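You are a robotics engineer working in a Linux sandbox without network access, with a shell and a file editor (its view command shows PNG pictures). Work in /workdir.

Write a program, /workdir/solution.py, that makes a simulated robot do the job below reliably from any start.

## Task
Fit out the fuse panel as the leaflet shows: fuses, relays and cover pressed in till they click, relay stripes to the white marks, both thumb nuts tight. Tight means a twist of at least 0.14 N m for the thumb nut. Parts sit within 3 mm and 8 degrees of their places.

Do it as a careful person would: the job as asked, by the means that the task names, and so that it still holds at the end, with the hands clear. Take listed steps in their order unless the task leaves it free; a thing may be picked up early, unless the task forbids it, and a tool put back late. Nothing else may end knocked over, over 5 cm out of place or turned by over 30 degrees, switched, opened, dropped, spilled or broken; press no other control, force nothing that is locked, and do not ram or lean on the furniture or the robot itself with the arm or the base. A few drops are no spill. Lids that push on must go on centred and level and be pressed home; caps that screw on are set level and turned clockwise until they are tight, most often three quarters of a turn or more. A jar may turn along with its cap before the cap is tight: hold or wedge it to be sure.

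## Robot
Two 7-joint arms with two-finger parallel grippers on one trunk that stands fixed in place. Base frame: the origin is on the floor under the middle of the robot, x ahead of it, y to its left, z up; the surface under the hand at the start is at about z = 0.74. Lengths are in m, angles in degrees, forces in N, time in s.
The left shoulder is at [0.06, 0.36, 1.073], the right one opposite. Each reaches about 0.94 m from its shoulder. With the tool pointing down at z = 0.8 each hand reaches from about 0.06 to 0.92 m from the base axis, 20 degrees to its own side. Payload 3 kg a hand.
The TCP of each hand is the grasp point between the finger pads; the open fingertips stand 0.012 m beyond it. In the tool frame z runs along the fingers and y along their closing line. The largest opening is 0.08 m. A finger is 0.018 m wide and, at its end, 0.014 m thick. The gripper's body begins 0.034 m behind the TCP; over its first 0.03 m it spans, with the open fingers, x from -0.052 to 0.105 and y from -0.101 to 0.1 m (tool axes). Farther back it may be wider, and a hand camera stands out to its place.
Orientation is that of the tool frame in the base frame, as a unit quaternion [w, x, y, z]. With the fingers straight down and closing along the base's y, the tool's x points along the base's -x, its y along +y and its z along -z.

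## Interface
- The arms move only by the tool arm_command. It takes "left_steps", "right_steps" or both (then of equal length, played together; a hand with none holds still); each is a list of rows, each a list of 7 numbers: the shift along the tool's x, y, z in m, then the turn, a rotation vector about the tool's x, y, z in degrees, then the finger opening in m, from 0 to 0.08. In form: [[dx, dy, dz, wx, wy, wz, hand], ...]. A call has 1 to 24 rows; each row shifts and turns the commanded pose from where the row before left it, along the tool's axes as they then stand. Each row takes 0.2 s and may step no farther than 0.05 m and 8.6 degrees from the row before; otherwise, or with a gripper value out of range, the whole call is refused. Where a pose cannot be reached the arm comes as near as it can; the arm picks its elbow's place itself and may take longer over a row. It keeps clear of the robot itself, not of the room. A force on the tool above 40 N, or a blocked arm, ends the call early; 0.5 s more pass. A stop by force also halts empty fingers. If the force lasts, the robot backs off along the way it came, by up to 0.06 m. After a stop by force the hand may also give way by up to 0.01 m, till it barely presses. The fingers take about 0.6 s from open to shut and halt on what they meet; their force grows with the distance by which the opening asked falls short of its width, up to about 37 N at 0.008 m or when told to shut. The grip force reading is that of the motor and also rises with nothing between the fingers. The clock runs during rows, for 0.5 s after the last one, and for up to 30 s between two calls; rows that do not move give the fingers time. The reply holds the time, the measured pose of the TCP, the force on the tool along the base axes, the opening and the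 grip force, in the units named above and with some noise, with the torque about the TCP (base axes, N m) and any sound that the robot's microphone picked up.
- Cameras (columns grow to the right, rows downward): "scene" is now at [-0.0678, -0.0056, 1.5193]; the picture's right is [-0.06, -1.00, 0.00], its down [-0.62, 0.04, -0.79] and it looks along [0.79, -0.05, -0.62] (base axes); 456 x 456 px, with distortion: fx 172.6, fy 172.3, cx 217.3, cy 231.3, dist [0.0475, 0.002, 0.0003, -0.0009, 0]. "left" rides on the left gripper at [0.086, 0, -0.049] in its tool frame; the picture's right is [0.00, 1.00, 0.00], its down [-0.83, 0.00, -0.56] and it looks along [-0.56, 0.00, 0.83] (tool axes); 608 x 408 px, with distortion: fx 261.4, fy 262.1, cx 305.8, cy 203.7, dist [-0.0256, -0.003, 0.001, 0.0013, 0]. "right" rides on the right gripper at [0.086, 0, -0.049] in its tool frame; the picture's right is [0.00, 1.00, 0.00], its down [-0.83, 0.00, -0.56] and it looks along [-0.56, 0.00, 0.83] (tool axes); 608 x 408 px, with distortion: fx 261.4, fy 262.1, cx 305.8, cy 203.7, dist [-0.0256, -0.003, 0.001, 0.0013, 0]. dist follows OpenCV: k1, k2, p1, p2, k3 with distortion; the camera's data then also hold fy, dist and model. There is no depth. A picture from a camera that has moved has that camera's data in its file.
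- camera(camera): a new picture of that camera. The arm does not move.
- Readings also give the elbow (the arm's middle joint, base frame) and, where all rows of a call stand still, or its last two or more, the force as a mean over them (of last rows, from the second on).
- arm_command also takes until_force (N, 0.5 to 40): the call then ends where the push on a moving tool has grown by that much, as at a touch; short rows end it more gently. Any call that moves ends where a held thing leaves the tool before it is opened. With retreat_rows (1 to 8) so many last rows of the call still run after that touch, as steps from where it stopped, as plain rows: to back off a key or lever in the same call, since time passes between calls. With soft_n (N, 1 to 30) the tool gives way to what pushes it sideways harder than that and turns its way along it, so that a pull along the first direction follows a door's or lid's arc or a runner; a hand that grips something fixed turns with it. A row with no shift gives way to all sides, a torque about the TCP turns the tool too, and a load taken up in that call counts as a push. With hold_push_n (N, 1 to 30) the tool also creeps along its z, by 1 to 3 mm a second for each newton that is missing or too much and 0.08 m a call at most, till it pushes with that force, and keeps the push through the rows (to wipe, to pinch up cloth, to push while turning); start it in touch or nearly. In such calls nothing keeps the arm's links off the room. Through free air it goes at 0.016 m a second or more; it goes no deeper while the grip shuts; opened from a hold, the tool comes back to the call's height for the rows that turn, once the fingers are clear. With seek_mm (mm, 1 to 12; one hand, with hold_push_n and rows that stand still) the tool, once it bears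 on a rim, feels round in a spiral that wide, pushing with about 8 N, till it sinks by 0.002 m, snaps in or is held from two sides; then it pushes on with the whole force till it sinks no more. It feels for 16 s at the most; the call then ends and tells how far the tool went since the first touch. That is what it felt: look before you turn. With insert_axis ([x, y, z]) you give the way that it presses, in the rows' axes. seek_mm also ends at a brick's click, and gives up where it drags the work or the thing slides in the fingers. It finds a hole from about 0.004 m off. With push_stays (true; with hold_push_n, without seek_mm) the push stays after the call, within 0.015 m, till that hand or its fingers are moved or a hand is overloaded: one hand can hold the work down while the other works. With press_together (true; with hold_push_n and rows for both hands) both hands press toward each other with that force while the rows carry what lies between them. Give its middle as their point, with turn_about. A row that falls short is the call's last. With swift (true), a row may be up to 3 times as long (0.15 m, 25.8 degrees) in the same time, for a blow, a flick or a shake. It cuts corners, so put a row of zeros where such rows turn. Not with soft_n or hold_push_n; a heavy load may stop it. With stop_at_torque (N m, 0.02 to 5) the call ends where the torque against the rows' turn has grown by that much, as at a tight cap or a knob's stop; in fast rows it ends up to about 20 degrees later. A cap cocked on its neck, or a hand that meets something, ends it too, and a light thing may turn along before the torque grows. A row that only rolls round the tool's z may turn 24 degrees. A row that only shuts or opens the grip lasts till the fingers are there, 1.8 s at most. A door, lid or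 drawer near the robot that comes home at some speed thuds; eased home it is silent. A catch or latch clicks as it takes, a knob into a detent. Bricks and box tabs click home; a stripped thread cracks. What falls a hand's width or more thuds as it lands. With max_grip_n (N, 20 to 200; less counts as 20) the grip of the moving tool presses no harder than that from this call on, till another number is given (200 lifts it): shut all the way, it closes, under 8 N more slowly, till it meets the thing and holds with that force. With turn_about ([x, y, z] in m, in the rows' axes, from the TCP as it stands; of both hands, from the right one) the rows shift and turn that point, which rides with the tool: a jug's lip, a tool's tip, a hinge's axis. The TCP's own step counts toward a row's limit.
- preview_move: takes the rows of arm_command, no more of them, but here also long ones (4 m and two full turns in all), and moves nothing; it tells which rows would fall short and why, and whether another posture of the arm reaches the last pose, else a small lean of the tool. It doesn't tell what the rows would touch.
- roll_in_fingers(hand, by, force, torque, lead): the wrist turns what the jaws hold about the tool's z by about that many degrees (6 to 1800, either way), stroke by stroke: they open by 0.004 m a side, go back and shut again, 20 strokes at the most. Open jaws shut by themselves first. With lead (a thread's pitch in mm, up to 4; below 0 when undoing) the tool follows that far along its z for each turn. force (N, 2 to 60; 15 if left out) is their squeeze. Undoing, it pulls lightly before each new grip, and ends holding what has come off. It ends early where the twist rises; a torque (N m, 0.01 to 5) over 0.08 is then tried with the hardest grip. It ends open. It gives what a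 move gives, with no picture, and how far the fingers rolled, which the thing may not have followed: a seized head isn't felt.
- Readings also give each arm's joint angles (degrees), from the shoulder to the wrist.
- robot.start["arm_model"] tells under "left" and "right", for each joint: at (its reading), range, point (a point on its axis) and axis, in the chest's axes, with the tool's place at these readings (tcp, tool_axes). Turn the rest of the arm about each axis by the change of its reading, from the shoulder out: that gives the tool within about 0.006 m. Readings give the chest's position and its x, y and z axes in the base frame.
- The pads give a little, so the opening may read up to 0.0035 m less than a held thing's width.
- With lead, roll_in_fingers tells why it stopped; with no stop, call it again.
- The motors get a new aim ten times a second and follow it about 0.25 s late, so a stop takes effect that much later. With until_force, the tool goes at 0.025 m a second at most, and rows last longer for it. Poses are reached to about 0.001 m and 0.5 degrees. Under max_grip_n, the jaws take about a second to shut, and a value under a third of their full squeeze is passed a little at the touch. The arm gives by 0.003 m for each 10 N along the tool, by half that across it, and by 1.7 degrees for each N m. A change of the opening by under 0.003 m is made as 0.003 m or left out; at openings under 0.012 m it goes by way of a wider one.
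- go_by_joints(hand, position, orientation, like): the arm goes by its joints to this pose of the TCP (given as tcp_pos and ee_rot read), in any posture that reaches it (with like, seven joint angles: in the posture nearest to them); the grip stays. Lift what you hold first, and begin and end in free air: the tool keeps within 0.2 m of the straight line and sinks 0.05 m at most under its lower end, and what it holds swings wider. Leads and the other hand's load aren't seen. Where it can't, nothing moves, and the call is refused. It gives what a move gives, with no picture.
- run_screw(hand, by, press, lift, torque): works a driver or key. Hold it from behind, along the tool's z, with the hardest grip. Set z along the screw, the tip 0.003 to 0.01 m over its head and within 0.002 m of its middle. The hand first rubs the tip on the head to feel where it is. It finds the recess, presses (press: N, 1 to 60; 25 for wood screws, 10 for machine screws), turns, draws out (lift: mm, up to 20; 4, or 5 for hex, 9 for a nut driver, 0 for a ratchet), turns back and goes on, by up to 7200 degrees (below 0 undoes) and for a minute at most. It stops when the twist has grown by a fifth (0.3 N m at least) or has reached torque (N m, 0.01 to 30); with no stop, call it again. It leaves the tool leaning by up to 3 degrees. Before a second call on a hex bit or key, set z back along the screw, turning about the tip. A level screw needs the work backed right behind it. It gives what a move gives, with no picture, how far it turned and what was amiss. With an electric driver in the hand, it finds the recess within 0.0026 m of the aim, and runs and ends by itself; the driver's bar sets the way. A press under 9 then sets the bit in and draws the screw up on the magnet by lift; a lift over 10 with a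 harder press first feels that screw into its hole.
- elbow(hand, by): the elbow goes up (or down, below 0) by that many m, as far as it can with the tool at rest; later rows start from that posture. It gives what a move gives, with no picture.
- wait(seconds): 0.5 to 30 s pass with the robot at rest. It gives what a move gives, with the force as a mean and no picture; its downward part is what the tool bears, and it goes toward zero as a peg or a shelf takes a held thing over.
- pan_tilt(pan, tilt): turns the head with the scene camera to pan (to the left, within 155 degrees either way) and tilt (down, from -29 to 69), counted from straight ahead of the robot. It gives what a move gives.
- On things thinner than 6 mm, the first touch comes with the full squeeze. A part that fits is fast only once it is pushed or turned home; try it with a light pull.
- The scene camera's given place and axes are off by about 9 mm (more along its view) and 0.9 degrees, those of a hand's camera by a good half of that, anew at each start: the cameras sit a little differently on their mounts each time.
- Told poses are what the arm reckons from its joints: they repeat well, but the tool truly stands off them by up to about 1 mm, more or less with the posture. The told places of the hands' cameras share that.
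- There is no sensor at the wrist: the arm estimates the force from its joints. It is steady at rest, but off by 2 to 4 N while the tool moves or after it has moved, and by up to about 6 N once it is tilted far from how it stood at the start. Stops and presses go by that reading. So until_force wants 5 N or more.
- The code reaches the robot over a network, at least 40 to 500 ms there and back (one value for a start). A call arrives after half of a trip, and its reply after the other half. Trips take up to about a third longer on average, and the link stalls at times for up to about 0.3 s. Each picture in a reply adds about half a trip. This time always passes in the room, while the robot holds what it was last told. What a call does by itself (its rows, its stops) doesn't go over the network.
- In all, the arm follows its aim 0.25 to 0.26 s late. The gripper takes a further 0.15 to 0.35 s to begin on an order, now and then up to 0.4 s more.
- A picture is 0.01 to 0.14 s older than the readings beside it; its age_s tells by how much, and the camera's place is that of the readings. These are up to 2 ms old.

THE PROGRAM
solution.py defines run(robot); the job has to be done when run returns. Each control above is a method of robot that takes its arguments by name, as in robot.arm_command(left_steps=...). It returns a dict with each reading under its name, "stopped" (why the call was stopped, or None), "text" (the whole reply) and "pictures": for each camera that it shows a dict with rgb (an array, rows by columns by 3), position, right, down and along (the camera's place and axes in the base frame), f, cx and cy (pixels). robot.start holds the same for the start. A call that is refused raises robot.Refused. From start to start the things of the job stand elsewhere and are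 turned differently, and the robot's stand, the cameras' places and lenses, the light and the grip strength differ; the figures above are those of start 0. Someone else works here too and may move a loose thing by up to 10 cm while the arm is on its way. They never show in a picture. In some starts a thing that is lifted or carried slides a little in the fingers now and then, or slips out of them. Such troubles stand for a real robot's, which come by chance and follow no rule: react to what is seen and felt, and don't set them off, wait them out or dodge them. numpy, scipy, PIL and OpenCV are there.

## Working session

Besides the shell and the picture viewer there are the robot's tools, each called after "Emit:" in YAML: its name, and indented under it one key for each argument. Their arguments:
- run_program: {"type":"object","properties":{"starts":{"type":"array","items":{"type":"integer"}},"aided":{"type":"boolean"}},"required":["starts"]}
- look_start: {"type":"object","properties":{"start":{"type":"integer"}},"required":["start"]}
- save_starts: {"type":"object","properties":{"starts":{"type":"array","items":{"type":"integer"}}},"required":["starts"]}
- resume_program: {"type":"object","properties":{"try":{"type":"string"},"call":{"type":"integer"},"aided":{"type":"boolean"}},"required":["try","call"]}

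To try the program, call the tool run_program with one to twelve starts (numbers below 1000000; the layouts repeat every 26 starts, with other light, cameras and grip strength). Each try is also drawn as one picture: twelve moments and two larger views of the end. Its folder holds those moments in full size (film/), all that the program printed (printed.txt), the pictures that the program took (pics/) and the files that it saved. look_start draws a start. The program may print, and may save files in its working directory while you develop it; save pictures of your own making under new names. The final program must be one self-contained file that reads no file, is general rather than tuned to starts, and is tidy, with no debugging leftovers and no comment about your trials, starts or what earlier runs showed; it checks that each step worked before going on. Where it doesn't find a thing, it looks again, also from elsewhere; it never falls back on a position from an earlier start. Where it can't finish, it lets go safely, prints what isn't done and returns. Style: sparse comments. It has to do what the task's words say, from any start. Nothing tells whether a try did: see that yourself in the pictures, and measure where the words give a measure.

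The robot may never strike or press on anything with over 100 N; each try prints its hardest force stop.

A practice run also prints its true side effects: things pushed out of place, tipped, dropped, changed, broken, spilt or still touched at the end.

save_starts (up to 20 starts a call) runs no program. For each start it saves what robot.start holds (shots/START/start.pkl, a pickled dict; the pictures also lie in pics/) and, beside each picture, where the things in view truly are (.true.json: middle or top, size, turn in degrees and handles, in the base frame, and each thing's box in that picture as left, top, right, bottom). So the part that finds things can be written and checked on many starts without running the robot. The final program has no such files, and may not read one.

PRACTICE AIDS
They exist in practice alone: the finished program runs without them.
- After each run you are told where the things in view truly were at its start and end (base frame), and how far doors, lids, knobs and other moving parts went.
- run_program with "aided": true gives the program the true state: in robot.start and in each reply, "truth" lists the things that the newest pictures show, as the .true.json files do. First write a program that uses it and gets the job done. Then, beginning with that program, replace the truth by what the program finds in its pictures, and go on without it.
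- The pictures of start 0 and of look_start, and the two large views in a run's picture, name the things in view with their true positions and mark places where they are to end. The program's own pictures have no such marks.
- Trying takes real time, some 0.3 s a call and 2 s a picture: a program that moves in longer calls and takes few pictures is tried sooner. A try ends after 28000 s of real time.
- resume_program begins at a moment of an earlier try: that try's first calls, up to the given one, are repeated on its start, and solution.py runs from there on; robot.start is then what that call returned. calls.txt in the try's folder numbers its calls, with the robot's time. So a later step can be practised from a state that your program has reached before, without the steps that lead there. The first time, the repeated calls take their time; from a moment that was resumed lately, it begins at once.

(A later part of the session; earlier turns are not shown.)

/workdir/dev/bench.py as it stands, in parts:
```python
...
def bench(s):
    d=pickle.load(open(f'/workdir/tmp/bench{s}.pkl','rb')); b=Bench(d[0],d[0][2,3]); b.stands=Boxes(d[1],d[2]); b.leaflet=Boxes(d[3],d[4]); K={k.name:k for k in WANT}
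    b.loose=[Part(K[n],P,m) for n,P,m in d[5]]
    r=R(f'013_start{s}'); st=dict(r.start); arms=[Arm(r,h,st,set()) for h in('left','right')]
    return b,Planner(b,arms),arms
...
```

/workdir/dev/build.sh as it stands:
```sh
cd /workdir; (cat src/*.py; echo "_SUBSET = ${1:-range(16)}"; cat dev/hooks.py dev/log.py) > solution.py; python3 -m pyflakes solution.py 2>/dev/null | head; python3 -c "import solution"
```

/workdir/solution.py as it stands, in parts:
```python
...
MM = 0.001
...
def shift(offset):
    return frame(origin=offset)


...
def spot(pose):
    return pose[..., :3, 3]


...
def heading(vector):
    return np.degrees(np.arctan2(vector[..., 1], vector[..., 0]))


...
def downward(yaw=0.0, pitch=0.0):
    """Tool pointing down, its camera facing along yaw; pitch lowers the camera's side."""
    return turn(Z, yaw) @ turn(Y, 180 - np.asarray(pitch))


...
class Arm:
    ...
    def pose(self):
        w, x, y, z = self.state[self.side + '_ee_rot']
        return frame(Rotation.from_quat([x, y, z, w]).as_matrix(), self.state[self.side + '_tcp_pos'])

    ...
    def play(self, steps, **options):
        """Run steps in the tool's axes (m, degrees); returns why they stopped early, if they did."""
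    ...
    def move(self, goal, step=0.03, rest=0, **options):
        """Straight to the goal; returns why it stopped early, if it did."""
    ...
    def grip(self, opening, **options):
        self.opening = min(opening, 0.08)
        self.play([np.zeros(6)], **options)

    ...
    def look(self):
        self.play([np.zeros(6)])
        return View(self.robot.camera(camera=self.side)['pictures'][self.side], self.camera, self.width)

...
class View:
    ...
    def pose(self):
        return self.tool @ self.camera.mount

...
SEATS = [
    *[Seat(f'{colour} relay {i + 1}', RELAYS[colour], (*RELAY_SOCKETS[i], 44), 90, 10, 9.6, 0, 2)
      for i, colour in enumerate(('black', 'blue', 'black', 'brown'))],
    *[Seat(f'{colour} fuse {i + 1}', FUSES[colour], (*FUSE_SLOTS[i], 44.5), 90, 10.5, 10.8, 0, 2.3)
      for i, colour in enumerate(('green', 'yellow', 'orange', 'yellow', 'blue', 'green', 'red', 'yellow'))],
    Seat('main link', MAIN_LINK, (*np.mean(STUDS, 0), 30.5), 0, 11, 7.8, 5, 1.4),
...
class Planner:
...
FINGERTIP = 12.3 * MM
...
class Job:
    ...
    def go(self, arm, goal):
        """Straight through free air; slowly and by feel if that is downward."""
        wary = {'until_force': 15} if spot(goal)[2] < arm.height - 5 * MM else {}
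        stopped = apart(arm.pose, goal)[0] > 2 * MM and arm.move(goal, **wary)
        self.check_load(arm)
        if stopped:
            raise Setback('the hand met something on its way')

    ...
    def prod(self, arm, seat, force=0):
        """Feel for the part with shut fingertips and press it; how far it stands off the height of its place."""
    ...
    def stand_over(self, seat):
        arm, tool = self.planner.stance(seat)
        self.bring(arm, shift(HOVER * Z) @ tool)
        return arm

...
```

```bash
cd /workdir && cat src/d_view.py
```

```text
# ---------------------------------------------------------------- pictures

def placement(picture):
    axes = frame(np.transpose([picture['right'], picture['down'], picture['along']]))
    return shift(picture['position']) @ spin(rotation_vector(axes))


def ramp(value, start, end):
    return np.clip((value - start) / (end - start), 0, 1)


class Camera:
    def __init__(self, picture, tool):
        self.told = inverse(tool) @ placement(picture)
        self.mount = self.told
        self.tint = np.ones(3, np.float32)

    def balance(self, views):
        whites = np.array([view.white() for view in views if view.camera is self]).reshape(-1, 3)
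        if len(whites):
            self.tint = np.median(whites / whites.mean(1, keepdims=True), 0).astype(np.float32)


class View:
    """One picture of a hand camera, with the place it was taken from."""

    def __init__(self, picture, camera, opening):
        self.camera, self.opening = camera, opening
        self.tool = placement(picture) @ inverse(camera.told)
        self.rgb = picture['rgb'].astype(np.float32) / 255
        self.focal = np.array([picture['f'], picture.get('fy', picture['f'])])
        self.centre = np.array([picture['cx'], picture['cy']])
        self.dist = picture.get('dist', np.zeros(5))
        self.fingers = finger_boxes(opening).at(self.tool)
        self.maps = {}

    @property
    def pose(self):
        return self.tool @ self.camera.mount

    def project(self, points, pose=None):
        local = carry(inverse(self.pose if pose is None else pose), points)
        depth = np.maximum(local[..., 2], 1e-4)
        x, y = local[..., 0] / depth, local[..., 1] / depth
        k1, k2, p1, p2, k3 = self.dist
        r2 = np.minimum(x * x + y * y, 3)
        gain = 1 + r2 * (k1 + r2 * (k2 + r2 * k3)) + 2 * (p1 * y + p2 * x)
        return np.stack([x * gain + p2 * r2, y * gain + p1 * r2], -1) * self.focal + self.centre

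    def sample(self, image, points):
        pixels = self.project(points).astype(np.float32)
        count = pixels.size // 2
        padded = np.zeros((count // 512 + 1, 512, 2), np.float32)
        padded.ravel()[:2 * count] = pixels.ravel()
        values = cv2.remap(image, padded, None, cv2.INTER_LINEAR, borderMode=cv2.BORDER_REPLICATE)
        return values.reshape(-1, *image.shape[2:])[:count].reshape(pixels.shape[:-1] + image.shape[2:])

    def frames(self, points, margin=3):
        pixels = self.project(points)
        return ((pixels > margin) & (pixels < np.array(self.rgb.shape[1::-1]) - 1 - margin)).all(-1)

    def sees(self, points, screens=Boxes()):
        flat = np.reshape(points, (-1, 3))
        clear, screens = self.frames(flat), screens + self.fingers
        for batch in np.array_split(np.flatnonzero(clear), 1 + len(flat) // 8000):
            clear[batch] = ~screens.hide(flat[batch], spot(self.pose)).any(0)
        return clear.reshape(np.shape(points)[:-1])

    def grain(self, point):
        """Size of a pixel at that point."""
        return length(point - spot(self.pose)) / self.focal[0]

    def white(self):
        """Colour of the bright, grey part of the picture, which is the table."""
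        pixels = self.rgb[::4, ::4].reshape(-1, 3)
        level = pixels.min(1)
        low, high = np.percentile(level, [55, 85])
        return np.median(pixels[(level >= low) & (level <= high)], 0)

    def hsv(self):
        balanced = cv2.GaussianBlur(self.rgb, (0, 0), 0.7) / self.camera.tint
        return cv2.cvtColor(balanced / (self.white() / self.camera.tint).mean(), cv2.COLOR_RGB2HSV)

    def paint_map(self, name):
        if name not in self.maps:
            hue, saturation, value = cv2.split(self.hsv())
            middle, spread, saturations, values = PAINTS[name]
            match = ramp(np.abs((hue - middle + 180) % 360 - 180), spread + 8, spread)
            for channel, (a, b, c, d) in ((saturation, saturations), (value, values)):
                match = match * ramp(channel, a, b) * ramp(channel, d, c)
            self.maps[name] = np.maximum(np.uint8(255 * match), self.paint_map(ALSO[name]) if name in ALSO else 0)
        return self.maps[name]

    def paint(self, name, points):
        """How well the picture fits that paint at the points, from 0 to 1."""
        return self.sample(self.paint_map(name), points) / 255


# Hue and its spread; then saturation and brightness, each as: none, full, full, none.
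PAINTS = {
    'black': (0, 180, (-1, 0, 2, 3), (-1, 0, 0.22, 0.42)),
    'glossy black': (0, 180, (-1, 0, 0.3, 0.5), (-1, 0, 0.38, 0.55)),
    'white': (0, 180, (-1, 0, 0.15, 0.35), (0.3, 0.55, 3, 4)),
    'glass': (198, 12, (0.04, 0.08, 0.22, 0.32), (0.3, 0.5, 3, 4)),
    'red': (358, 6, (0.22, 0.45, 2, 3), (0.12, 0.25, 3, 4)),
    'orange': (23, 5, (0.35, 0.6, 2, 3), (0.35, 0.7, 3, 4)),
    'shaded orange': (13, 7, (0.5, 0.7, 2, 3), (0.03, 0.08, 0.7, 0.9)),
    'yellow': (51, 5, (0.25, 0.5, 2, 3), (0.2, 0.45, 3, 4)),
    'shaded yellow': (43, 5, (0.55, 0.75, 2, 3), (0.04, 0.12, 0.7, 0.9)),
    'green': (135, 15, (0.12, 0.3, 2, 3), (0.08, 0.18, 3, 4)),
    'blue': (221, 10, (0.3, 0.55, 2, 3), (0.06, 0.16, 3, 4)),
    'brown': (19, 5, (0.2, 0.42, 2, 3), (0.03, 0.08, 0.65, 0.9)),
    'copper': (22, 6, (0.3, 0.55, 2, 3), (0.15, 0.3, 3, 4)),
    'brass': (40, 6, (0.45, 0.68, 2, 3), (0.08, 0.2, 3, 4)),
    'glint': (52, 10, (0.15, 0.28, 0.6, 0.75), (0.95, 1.1, 3, 4)),
    'blade': (36, 7, (0.25, 0.5, 2, 3), (0.08, 0.25, 3, 4)),
    'wood': (33, 9, (0.15, 0.3, 2, 3), (0.1, 0.25, 3, 4)),
}
ALSO = {'shaded orange': 'orange', 'shaded yellow': 'yellow', 'glossy black': 'black', 'brass': 'glint',
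        'blade': 'glint'}


class Overhead:
    """Maps of paints on level planes over the table, agreed between several views."""

    def __init__(self, views, table, screens=Boxes(), cell=0.003, centre=(0.65, 0.0), half=(0.38, 0.63)):
        self.views, self.table, self.screens, self.cell = views, table, screens, cell
        self.xs, self.ys = centre[0] + span(half[0], cell), centre[1] + span(half[1], cell)
        self.weights, self.gaps = functools.cache(self.weights), functools.cache(self.gaps)

    def points(self, height):
        return grid(self.xs, self.ys, [self.table + height]).reshape(len(self.xs), -1, 3)

    def weights(self, height):
        points = self.points(height)
        return [np.float32(np.maximum(unit(spot(view.pose) - points)[..., 2] - 0.45, 0))
                * cv2.erode(np.uint8(view.sees(points, self.screens)), np.ones((5, 5))) for view in self.views]

    def gaps(self, height, boxes):
        return np.float32([boxes.clearance(row) for row in self.points(height)])

    def heat(self, paint, height):
        points, weights = self.points(height), self.weights(round(height, 2))
        total = np.zeros(points.shape[:2], np.float32)
        for view, weight in zip(self.views, weights):
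            total[weight > 0] += weight[weight > 0] * view.paint(paint, points[weight > 0])
        return total / (sum(weights) + 0.03)

    def locate(self, pieces, height, yaws, taken=Boxes(), rim=0.012):
        """Level pose at which the pieces best cover their paints, clear of the given boxes; how well."""
        allowed = self.gaps(max(height, 2 * MM), taken) > 0
        heats = [allowed * self.heat(piece.paint, height + piece.centre[2] + piece.half[2]) for piece in pieces]
        steps = span(max(length(np.abs(p.centre[:2]) + p.half[:2]) for p in pieces) + 2 * rim, self.cell)
        best = -np.inf, None
        for yaw in yaws:
            local, response = carry(turn(Z, -yaw), grid(steps, steps, [0])), 0
            for piece, heat in zip(pieces, heats):
                excess = (np.abs(local - piece.centre) - piece.half)[:, :2].max(1).reshape(len(steps), -1)
                inside, around = excess < 0, (excess > 0) & (excess < rim)
                kernel = inside / inside.sum() - around / around.sum()
                response += cv2.filter2D(heat, -1, kernel, borderType=cv2.BORDER_CONSTANT) / len(pieces)
            i, j = np.unravel_index(response.argmax(), response.shape)
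            if response[i, j] > best[0]:
                best = response[i, j], shift([self.xs[i], self.ys[j], self.table + height]) @ turn(Z, yaw)
        return best[::-1]

    def blobs(self, paint, height, taken):
        """Places clear of the boxes where a patch of the paint stands out, the clearest first."""
        heat = self.heat(paint, height) * (self.gaps(height, taken) > (height > 0.02) * 0.006)
        inner, outer = (cv2.GaussianBlur(heat, (0, 0), size / self.cell) for size in (0.006, 0.02))
        response = inner - outer
        peaks = (response == cv2.dilate(response, np.ones((7, 7)))) & (response > 0.1)
        return self.points(height)[peaks][np.argsort(-response[peaks])]


def find_edges(view, shape, poses, reach, screens):
    """Along each contour normal: the offset to the likeliest edge and how strong that is."""
    k, e, points, normals = shape.outline(poses, spot(view.pose))
    shown = view.sees(points + 0.8 * MM * normals, screens)
    k, e, points, normals = k[shown], e[shown], points[shown], normals[shown]
    step = max(0.5 * view.grain(spot(poses[0])), reach / 12)
    offsets = span(max(reach, 2 * step) + 2 * step, step)
    line = points[:, None] + offsets[:, None] * normals[:, None]
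    colours = view.sample(view.rgb, line)
    level = 0.15 + 0.5 * (colours[:, 2:] + colours[:, :-2]).max(-1) / 2
    strength = length(colours[:, 2:] - colours[:, :-2]) / level
    for paint in set(shape.paints) - {''}:
        own = shape.paints[shape.owner[e]] == paint
        match = np.pad(view.paint(paint, line[own]), ((0, 0), (3, 3)), 'edge')
        strength[own] *= 0.25 + 0.75 * ramp(match[:, :-8] - match[:, 8:], 0, 0.5)
    inner = strength[:, 1:-1]
    crest = (inner >= strength[:, :-2]) & (inner >= strength[:, 2:])
    best = (inner * crest * np.exp(-0.5 * (offsets[2:-2] / max(reach, 2 * step)) ** 2)).argmax(1)
    left, top, right = (strength[np.arange(len(best)), best + i] for i in range(3))
    fraction = np.clip(0.5 * (right - left) / np.maximum(2 * top - left - right, 1e-6), -0.5, 0.5)
    top = top * crest.any(1)
    return k, e, points, normals, offsets[best + 2] + fraction * step, top / (top + 0.15)


def align(views, shape, poses, slack, reaches, screens=Boxes(), axes=np.eye(4), floor=None):
    """Draw the poses' contours onto the pictures' edges. Slack: m and degrees, along the given axes."""
    basis = np.kron(np.eye(2), axes[:3, :3])
    prior = basis @ np.diag(np.r_[slack[:3], np.radians(slack[3:])] ** -2.0) @ basis.T
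    first = poses = np.reshape(poses, (-1, 4, 4))
    for reach in reaches:
        drift = np.hstack([spot(poses) - spot(first), rotation_vector(poses @ inverse(first))])
        matrix, pull = np.tile(prior, (len(poses), 1, 1)), -drift @ prior
        for view in views:
            k, e, points, normals, offset, strength = find_edges(view, shape, poses, reach, screens)
            grain = np.hypot(view.grain(spot(poses[0])), 0.4 * MM)
            weight = strength ** 2 * shape.size[e] / (4 * MM) / grain ** 2
            weight /= 1 + (offset / (0.35 * reach + 0.3 * grain)) ** 2
            slope = np.hstack([normals, np.cross(points - spot(poses)[k], normals)])
            share = (k == np.arange(len(poses))[:, None]) * weight
            matrix += (share @ (slope[:, :, None] * slope[:, None]).reshape(-1, 36)).reshape(-1, 6, 6)
            pull += share @ (slope * offset[:, None])
        if floor is not None:
            corners = carry(poses, shape.corners)
            lowest = corners[np.arange(len(poses)), corners[..., 2].argmin(1)]
            slope = np.hstack([np.tile(Z, (len(poses), 1)), np.cross(lowest - spot(poses), Z)])
            gap = floor - lowest[:, 2]
            weight = np.where(gap > 0, 0.5 * MM, 1.5 * MM - 0.5 * gap)[:, None] ** -2.0
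            matrix += weight[..., None] * slope[:, :, None] * slope[:, None]
            pull += weight * slope * gap[:, None]
        step = np.linalg.solve(matrix, pull[..., None])[..., 0]
        poses = frame((spin(step[:, 3:]) @ poses)[:, :3, :3], spot(poses) + step[:, :3])
    return poses


def rate(views, shape, poses, screens=Boxes()):
    """Evidence for each pose from edges and paints; near 1 for a perfect match, below 0 for none."""
    count, (edges, fill) = len(poses), np.zeros((2, len(poses)))
    body = shape.pieces[0].half
    girth, area = 8 * length(body) / 3 ** 0.5 * 1.3, 2 * (body * np.roll(body, 1)).sum()
    for view in views:
        grain = np.hypot(view.grain(spot(poses[0])), 0.6 * MM)
        k, e, points, normals, offset, strength = find_edges(view, shape, poses, 1.5 * grain, screens)
        spill = view.paint(shape.paints[0].removeprefix('glossy '), points + 3 * grain * normals)
        support = strength / (1 + (offset / grain) ** 2) - 0.3 - 0.5 * spill * (shape.owner[e] == 0)
        edges += np.bincount(k, shape.size[e] * support, count) / girth
        k, f, points, areas = shape.surface(poses, spot(view.pose))
        areas = areas * view.sees(points, screens) / area * np.where(shape.face_owner[f] == 0, 1, 2)
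        for paint in set(shape.paints) - {''}:
            own = shape.paints[shape.face_owner[f]] == paint
            fill += np.bincount(k[own], areas[own] * (view.paint(paint, points[own]) - 0.5), count)
    return (edges + fill) / len(views)


# ---------------------------------------------------------------- the panel's lettering

def ink_map(view, panel, xs, ys):
    points = carry(panel, grid(xs, ys, [PLATE_TOP * MM]))
    return view.sample(view.rgb, points).min(-1).reshape(len(xs), len(ys)), points.reshape(len(xs), -1, 3)


def match_lettering(view, panel, cell=0.001):
    """Where the labels seem to lie in this view, when the panel is only roughly known."""
    xs, ys = np.arange(-0.1, 0.12, cell), np.arange(-0.215, 0.145, cell)
    ink, points = ink_map(view, panel, xs, ys)
    ink = cv2.morphologyEx(ink, cv2.MORPH_TOPHAT, np.ones((7, 7))) * view.sees(points)
    ink = cv2.GaussianBlur(np.minimum(ink, 0.35), (0, 0), 1.5).astype(np.float32)
    margin, best = 32, (-np.inf, None)
    for yaw, scale in itertools.product(span(9, 1.5), (0.97, 1.0, 1.03)):
        centres = carry(turn(Z, yaw), LABEL_SPOTS * [scale, scale, 1])
        template = np.zeros((len(xs) - 2 * margin, len(ys) - 2 * margin), np.float32)
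        for centre, half in zip(centres, LABELS[:, 2:]):
            gap = np.maximum(np.abs(xs[margin:-margin, None] - centre[0]) - half[0],
                             np.abs(ys[margin:-margin] - centre[1]) - half[1])
            template += (gap < -0.003) * 2.0 - (gap < 0.001)
        response = cv2.matchTemplate(ink, template, cv2.TM_CCORR)
        peak = np.unravel_index(response.argmax(), response.shape)
        if response[peak] > best[0]:
            best = response[peak], centres + np.r_[np.subtract(peak, margin) * cell, 0]
    return best[1]


def read_labels(view, panel, centres, screens):
    """Indices of the labels in plain sight and the pixels of their centres."""
    found = []
    for i, (centre, half) in enumerate(zip(centres, LABELS[:, 2:])):
        inked = carry(panel, centre + grid([-1, 1], [-1, 0, 1], [1]) * [*half - 0.0015, 0.5 * MM])
        if not view.sees(inked, screens).all() or unit(spot(view.pose) - inked[0])[2] < 0.45:
            continue
        for _ in range(4):
            xs, ys = centre[0] + span(half[0], 0.3 * MM), centre[1] + span(half[1], 0.3 * MM)
            grey = ink_map(view, panel, xs, ys)[0]
            dark, light = np.percentile(grey, [20, 95])
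            ink = np.clip((grey - dark) / (light - dark + 1e-6) - 0.2, 0, 0.7) + 1e-9
            centre = np.array([ink.sum(1) @ xs / ink.sum(), ink.sum(0) @ ys / ink.sum(), centre[2]])
        if light - dark > 0.15 and ink[[0, -1]].mean(1).max() < 0.03 and ink[:, [0, -1]].mean(0).max() < 0.08:
            found.append((i, *view.project(carry(panel, centre))))
    found = np.reshape(found, (-1, 3))
    return found[:, 0].astype(int), found[:, 1:]


def adjust(views, readings, panel, mount_slack):
    """Fit the cameras' mounts and the panel's pose to the labels read in the views."""
    cameras = list(dict.fromkeys(view.camera for view in views))
    slack = np.r_[0.03, 0.03, 0.01, 0.1, np.tile([mount_slack] * 3 + [0.015] * 3, len(cameras)),
                  np.full(3 * len(views), 0.5 * MM)]

    def unpack(scaled):
        place, mounts, sways = np.split(scaled * slack, [4, 4 + 6 * len(cameras)])
        return (panel @ shift(place[:3]) @ spin(place[3] * Z),
                [c.mount @ shift(m[:3]) @ spin(m[3:]) for c, m in zip(cameras, mounts.reshape(-1, 6))],
                shift(sways.reshape(-1, 3)))

    def misses(scaled):
        pose, mounts, sways = unpack(scaled)
        spots = carry(pose, LABEL_SPOTS)
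        errors = np.concatenate([
            view.project(spots[index], sway @ view.tool @ mounts[cameras.index(view.camera)]) - pixels
            for view, (index, pixels), sway in zip(views, readings, sways)]).ravel() / 0.2
        return np.r_[errors / (1 + (errors / 2) ** 2) ** 0.25, scaled]

    result = least_squares(misses, np.zeros(len(slack)), method='lm', max_nfev=12 * len(slack))
    pose, mounts, _ = unpack(result.x)
    for camera, mount in zip(cameras, mounts):
        camera.mount = mount
    return pose, 0.2 * np.median(np.abs(result.fun[:-len(slack)]))


def panel_offset(view, panel, screens):
    """How far the panel seems to stand off its place, which shows the arm's own error at this pose."""
    index, pixels = read_labels(view, panel, LABEL_SPOTS, screens)
    spots = carry(panel, LABEL_SPOTS[index])

    def misses(scaled):
        return np.r_[(view.project(spots + scaled * MM) - pixels).ravel() / 0.4, scaled / [1, 1, 0.7]]

    return least_squares(misses, np.zeros(3), loss='soft_l1').x * MM


def pad_offset(views):
    """How far the finger pads seem to stand off their place in these views of one camera and opening."""
    still = copy.copy(views[0])
    still.rgb, still.maps = np.median([view.rgb for view in views], 0), {}
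    still.tool, still.fingers = np.eye(4), Boxes()
    shape = pads(np.mean([view.opening for view in views]))
    return spot(align([still], shape, np.eye(4), [0.01] * 3 + [0.001] * 3, np.array([3, 2, 1.5, 1, 1]) * MM)[0])


def calibrate(views, panel):
    """Set the cameras' mounts by the panel's lettering and the finger pads; the panel's exact pose."""
    near = [view for view in views
            if view.sees(carry(panel, LABEL_SPOTS)).sum() >= 6 and view.grain(spot(panel)) < 1.45 * MM]
    readings = [read_labels(view, panel, match_lettering(view, panel), Boxes()) for view in near]
    if sum(len(index) for index, _ in readings) < 20:
        raise Setback("the panel's lettering could not be read")
    panel, _ = adjust(near, readings, panel, 0.008)
    for mount_slack in (0.008, 1e-4):
        readings = [read_labels(view, panel, LABEL_SPOTS, PANEL.boxes.at(panel)) for view in near]
        panel, miss = adjust(near, readings, panel, mount_slack)
        for camera in {view.camera for view in near if mount_slack > MM}:
            camera.mount = shift(-pad_offset([view for view in views if view.camera is camera])) @ camera.mount
    if miss > 0.15 or len({view.camera for view, (index, _) in zip(near, readings) if len(index) >= 10}) < 2:
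        for view in views:
            view.camera.mount = view.camera.told
        raise Setback('the cameras could not be calibrated')
    return panel
```

```bash
cd /workdir && cat dev/probe_nut.py; cat dev/drop.py; cat dev/ed.py; cat dev/th.py; cat dev/data.py
```

```text
_screw_down = Job.screw_down
def _probed(self, arm, seat, axis):
    _screw_down(self, arm, seat, axis)
    st, h = arm.state, arm.side
    def here():
        return min((t for t in st['truth'] if t['name'] == 'thumb nut'), key=lambda t: np.hypot(*(np.array(t['centre'][:2]) - axis[:2])))
    y0 = here()['yaw']
    def series(name, degrees, step, n):
        out = []
        for _ in range(n):
            arm.roll(degrees, step)
            out.append((st[h + '_moment'][2], (y0 - here()['yaw'] + 180) % 360 - 180, arm.width))
        with open('torque.txt', 'a') as f:
            print(seat.name, h, name, [[round(float(v), 4) for v in r] for r in out], file=f)
    centre = np.r_[axis[:2], spot(self.bench.panel @ seat.pose)[2] + 7 * MM]
    def back():
        arm.grip(NUT_WIDTH + 0.009)
        arm.roll(-min(arm.free_roll(arm.joints)[0], 200), 22)
        arm.settle(shift(centre) @ downward(heading(-arm.pose[:3, 0])))
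    back(); series('free+', 6, 6, 16)
    back(); arm.grip(0, max_grip_n=200); series('tight', 4, 4, 34)
    series('fast', 56, 14, 2)
    series('undo', -3, 3, 14)
    arm.grip(NUT_WIDTH + 0.009)
    series('free-', -6, 6, 10)
    arm.rise(0.04)
Job.screw_down = _probed
Job.make_room = lambda self: True
Planner.crowded = lambda self, part: False

_settle = Arm.settle; _dropped = set()
def _settle2(s, goal, **o):
    seat = _LOG.job.todo[0]
    if seat.name in _dropped: return _settle(s, goal, **o)
    _dropped.add(seat.name); mode = (len(_dropped) + int(_LOG.start['left_tcp_pos'][0] * 1e4)) % 3
    if mode: s.move(shift((0.004, 0.006, 0.0)[mode] * Z) @ goal, step=0.006)
    _LOG.note('!! FORCED DROP', mode)
    s.grip(s.load.width + 0.008); s.rise(0.03); s.grip(0)
    return True
Arm.settle = _settle2
A,B,C,D,E,F,G=['/workdir/src/'+f for f in('a_head.py','b_arm.py','c_shapes.py','d_view.py','e_find.py','f_plan.py','g_job.py')]
def sub(p,a,b):
    s=open(p).read(); assert s.count(a)==1,(p,s.count(a),a); open(p,'w').write(s.replace(a,b))
def between(p,a,b,new):
    s=open(p).read(); i=s.index(a); j=s.index(b,i+1); open(p,'w').write(s[:i]+new+s[j:])
"""th.py run name x y from to: truth history of the thing with that name nearest (x,y)"""
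from data import *
run,name=sys.argv[1:3]; x,y,a,b=map(float,sys.argv[3:7]); last=None
for i,c in enumerate(calls(run)):
    ts=[t for t in c.get('truth',[]) if t['name']==name and np.hypot(t['centre'][0]-x,t['centre'][1]-y)<.09]
    if a<=i<=b and ts:
        t=min(ts,key=lambda t:np.hypot(t['centre'][0]-x,t['centre'][1]-y)); k=(t['centre'],t.get('tilt'),t.get('turn',t.get('turn_deg')))
        if k!=last: print(i+1,k); last=k
import pickle,glob,sys,numpy as np,cv2,time
sys.path.insert(0,'/workdir/dev')
from truth import truth
np.set_printoptions(suppress=True,precision=2,linewidth=200)
def calls(run): return pickle.load(open(f'/workdir/runs/{run}/calls.pkl','rb'))
def start(run): return pickle.load(open(f'/workdir/runs/{run}/start.pkl','rb'))
def pic(run,n): return pickle.load(open(f'/workdir/runs/{run}/p{n:03d}.pkl','rb'))
def alltruth(run):
    th={}
    for c in calls(run):
        for t in c.get('truth',[]): th[(t['name'],tuple(t['centre']))]=t
    return [th[k] for k in sorted(th)]
def source(*parts): return ''.join(open(f).read() for f in sorted(glob.glob('/workdir/src/*.py')) if not parts or f.split('/')[-1][0] in parts)
```

```bash
cd /workdir && cat > dev/probe_knock.py <<'EOF'

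_carry_out = Job.carry_out
def _knocks(self):
    _carry_out(self)
    def report(tag, arm, seat):
        p = spot(self.bench.panel @ seat.pose)
        ts = [t for t in arm.state.get('truth', []) if t['name'] == seat.kind.name and np.hypot(*(np.array(t['centre'][:2]) - p[:2])) < .02]
        t = ts[0] if ts else {}
        with open('knock.txt', 'a') as f:
            print(len(_LOG.calls), seat.name, tag, 'F', arm.state[arm.side + '_force'], 'snd', sorted(self.sounds), t.get('centre'), 'tilt', t.get('tilt'), 'yaw', t.get('yaw'), t.get('foot_top_z'), file=f)
        self.sounds.clear()
    def over(seat):
        arm = self.stand_over(seat); arm.grip(.05); arm.look(); return arm
    def pressed(arm, seat):
        self.go(arm, shift(.03 * Z) @ arm.pose)
        arm = over(seat); report('before prod', arm, seat)
        report(f'prod {self.prod(arm, seat, 34) / MM:.1f}', arm, seat)
    fuses = [s for s in SEATS if s.kind.family == 'fuse' and s not in self.todo]
    for k, seat in enumerate(fuses):
        arm = over(seat); report('start', arm, seat)
        top = spot(self.bench.panel @ seat.pose @ shift(-seat.kind.half[2] * Z))
        axes = downward(heading(-arm.pose[:3, 0]))
        if k == 0:
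            for force in (10, 20, 38):
                arm.grip(0)
                self.go(arm, shift(top + [.033, 0, .04]) @ axes); self.go(arm, shift(top + [.033, 0, FINGERTIP - .007]) @ axes)
                arm.move(shift(-.03 * X) @ arm.pose, step=.002, until_force=force); report(f'pushed {force} x{(spot(arm.pose) - top)[0] / MM:.1f}', arm, seat)
                arm.move(shift(.008 * X) @ arm.pose); report('backed', arm, seat)
                pressed(arm, seat)
        else:
            for mode in ('twist', 'pull'):
                arm = over(seat)
                arm.grip(.04); self.go(arm, shift(top + .003 * Z) @ axes); arm.grip(0, max_grip_n=200)
                for i in range(7):
                    if mode == 'pull': arm.play([[0, 0, -.002, 0, 0, 0]])
                    else: arm.play([[0, 0, 0, 2, 0, 0]], turn_about=[0, .014 * (1 if k == 1 else -1), .025])
                    report(f'{mode} {i}', arm, seat)
                    t = [t for t in arm.state['truth'] if t['name'] == seat.kind.name and np.hypot(*(np.array(t['centre'][:2]) - top[:2])) < .02]
                    if t and (t[0]['centre'][2] > .7815 or t[0]['tilt'] > 6): break
                arm.grip(.04); report('let go', arm, seat)
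                pressed(arm, seat)
Job.carry_out = _knocks
Job.make_room = lambda self: True
Planner.crowded = lambda self, part: False
EOF
sh dev/build.sh "[4,5,6]" && cat dev/probe_knock.py >> solution.py && python3 -c "import solution"
```

```text
(no output)
```

Emit:
run_program:
  starts: [3,9,20]
  aided: true

```text
start 3: the program ran to its end; ended at 676 s after 371 calls; force stops 1, the hardest at 40 N; side effects: none; picture: runs/034_start3/film.png
truly, at the start (base frame, m): copper link middle [0.6, -0.242, 0.755], turned 1.0 degrees; green fuse middle [0.738, 0.211, 0.744], turned -70.0 degrees; yellow fuse middle [0.509, 0.191, 0.744], turned -31.0 degrees; orange fuse middle [0.573, 0.299, 0.745], turned 180.0 degrees; yellow fuse middle [0.721, 0.477, 0.744], turned 81.0 degrees; blue fuse middle [0.484, 0.04, 0.744], turned -120.0 degrees; green fuse middle [0.562, 0.006, 0.744], turned 45.0 degrees; red fuse middle [0.658, 0.16, 0.744], turned -131.0 degrees; yellow fuse middle [0.519, 0.268, 0.744], turned -128.0 degrees; black relay middle [0.758, -0.022, 0.753], turned -13.0 degrees; blue relay middle [0.526, -0.065, 0.753], turned 176.0 degrees; black relay middle [0.416, -0.195, 0.753], turned -13.0 degrees; brown relay middle [0.452, -0.088, 0.753], turned -136.0 degrees; thumb nut middle [0.786, -0.201, 0.746], turned -168.0 degrees; thumb nut middle [0.496, -0.256, 0.746], turned -63.0 degrees; fuse cover middle [0.811, 0.295, 0.76], turned -95.0 degrees
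truly, at the end (base frame, m): copper link middle [0.6, -0.242, 0.755], turned 1.0 degrees; green fuse middle [0.63, 0.102, 0.778], turned 90.0 degrees; yellow fuse middle [0.509, 0.191, 0.744], turned -31.0 degrees; orange fuse middle [0.631, 0.058, 0.779], turned 90.0 degrees; yellow fuse middle [0.631, 0.08, 0.779], turned 90.0 degrees; blue fuse middle [0.484, 0.04, 0.744], turned -120.0 degrees; green fuse middle [0.402, -0.02, 0.744], turned -180.0 degrees; red fuse middle [0.658, 0.16, 0.744], turned -131.0 degrees; yellow fuse middle [0.519, 0.268, 0.744], turned -128.0 degrees; black relay middle [0.758, -0.022, 0.753], turned -13.0 degrees; blue relay middle [0.526, -0.065, 0.753], turned 176.0 degrees; black relay middle [0.416, -0.195, 0.753], turned -13.0 degrees; brown relay middle [0.452, -0.088, 0.753], turned -136.0 degrees; thumb nut middle [0.786, -0.201, 0.746], turned -168.0 degrees; thumb nut middle [0.496, -0.256, 0.746], turned -63.0 degrees; fuse cover middle [0.811, 0.295, 0.76], turned -95.0 degrees
The panel is fitted out.
EV lay_; lay_

start 9: the program ran to its end; ended at 472 s after 334 calls; force stops 1, the hardest at 62 N; side effects: none; picture: runs/034_start9/film.png
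truly, at the start (base frame, m): copper link middle [0.584, -0.19, 0.755], turned 12.0 degrees; green fuse middle [0.5, -0.007, 0.744], turned -100.0 degrees; yellow fuse middle [0.62, 0.539, 0.744], turned 40.0 degrees; orange fuse middle [0.505, 0.461, 0.744], turned -76.0 degrees; yellow fuse middle [0.437, 0.361, 0.744], turned -136.0 degrees; blue fuse middle [0.449, 0.042, 0.744], turned 72.0 degrees; green fuse middle [0.885, 0.295, 0.744], turned 79.0 degrees; red fuse middle [0.666, 0.213, 0.744], turned 58.0 degrees; yellow fuse middle [0.499, 0.229, 0.744], turned 116.0 degrees; black relay middle [0.472, -0.076, 0.753], turned 113.0 degrees; blue relay middle [0.803, -0.091, 0.753], turned 9.0 degrees; black relay middle [0.829, -0.211, 0.753], turned -83.0 degrees; brown relay middle [0.783, 0.087, 0.761], turned -5.0 degrees; thumb nut middle [0.486, -0.196, 0.746], turned -39.0 degrees; thumb nut middle [0.382, -0.179, 0.746], turned -31.0 degrees; fuse cover middle [0.77, 0.338, 0.76], turned -88.0 degrees
truly, at the end (base frame, m): copper link middle [0.584, -0.19, 0.755], turned 12.0 degrees; green fuse middle [0.629, 0.152, 0.779], turned -90.0 degrees; yellow fuse middle [0.62, 0.539, 0.744], turned 40.0 degrees; orange fuse middle [0.631, 0.108, 0.778], turned 90.0 degrees; yellow fuse middle [0.437, 0.361, 0.744], turned -136.0 degrees; blue fuse middle [0.449, 0.042, 0.744], turned 72.0 degrees; green fuse middle [0.885, 0.295, 0.744], turned 79.0 degrees; red fuse middle [0.666, 0.213, 0.744], turned 58.0 degrees; yellow fuse middle [0.63, 0.13, 0.778], turned 90.0 degrees; black relay middle [0.472, -0.076, 0.753], turned 113.0 degrees; blue relay middle [0.803, -0.091, 0.753], turned 9.0 degrees; black relay middle [0.829, -0.211, 0.753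], turned -83.0 degrees; brown relay middle [0.783, 0.087, 0.761], turned -5.0 degrees; thumb nut middle [0.486, -0.196, 0.746], turned -39.0 degrees; thumb nut middle [0.382, -0.179, 0.746], turned -31.0 degrees; fuse cover middle [0.77, 0.338, 0.76], turned -88.0 degrees
The panel is fitted out.
EV

start 20: the program ran to its end; ended at 454 s after 316 calls; force stops 1, the hardest at 64 N; side effects: none; picture: runs/034_start20/film.png
truly, at the start (base frame, m): copper link middle [0.486, -0.25, 0.755], turned -30.0 degrees; green fuse middle [0.602, 0.384, 0.744], turned -41.0 degrees; yellow fuse middle [0.765, 0.012, 0.748], turned 102.0 degrees; orange fuse middle [0.552, 0.106, 0.744], turned 136.0 degrees; yellow fuse middle [0.511, -0.079, 0.744], turned -153.0 degrees; blue fuse middle [0.689, 0.374, 0.744], turned 158.0 degrees; green fuse middle [0.517, -0.018, 0.744], turned -16.0 degrees; red fuse middle [0.827, 0.121, 0.744], turned -114.0 degrees; yellow fuse middle [0.499, 0.045, 0.744], turned 2.0 degrees; black relay middle [0.481, -0.139, 0.753], turned -147.0 degrees; blue relay middle [0.573, -0.236, 0.753], turned -98.0 degrees; black relay middle [0.573, -0.293, 0.753], turned 96.0 degrees; brown relay middle [0.822, -0.275, 0.753], turned -30.0 degrees; thumb nut middle [0.82, -0.149, 0.746], turned 52.0 degrees; thumb nut middle [0.74, -0.469, 0.746], turned 43.0 degrees; fuse cover middle [0.831, 0.298, 0.76], turned 60.0 degrees
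truly, at the end (base frame, m): copper link middle [0.486, -0.25, 0.755], turned -30.0 degrees; green fuse middle [0.602, 0.384, 0.744], turned -41.0 degrees; yellow fuse middle [0.765, 0.012, 0.748], turned 102.0 degrees; orange fuse middle [0.631, 0.008, 0.779], turned 90.0 degrees; yellow fuse middle [0.511, -0.079, 0.744], turned -153.0 degrees; blue fuse middle [0.689, 0.374, 0.744], turned 158.0 degrees; green fuse middle [0.629, 0.052, 0.779], turned -90.0 degrees; red fuse middle [0.827, 0.121, 0.744], turned -114.0 degrees; yellow fuse middle [0.631, 0.03, 0.779], turned 90.0 degrees; black relay middle [0.481, -0.139, 0.753], turned -147.0 degrees; blue relay middle [0.573, -0.236, 0.753], turned -98.0 degrees; black relay middle [0.573, -0.293, 0.753], turned 96.0 degrees; brown relay middle [0.822, -0.275, 0.753], turned -30.0 degrees; thumb nut middle [0.82, -0.149, 0.746], turned 52.0 degrees; thumb nut middle [0.74, -0.469, 0.746], turned 43.0 degrees; fuse cover middle [0.831, 0.298, 0.76], turned 60.0 degrees
The panel is fitted out.
EV
```

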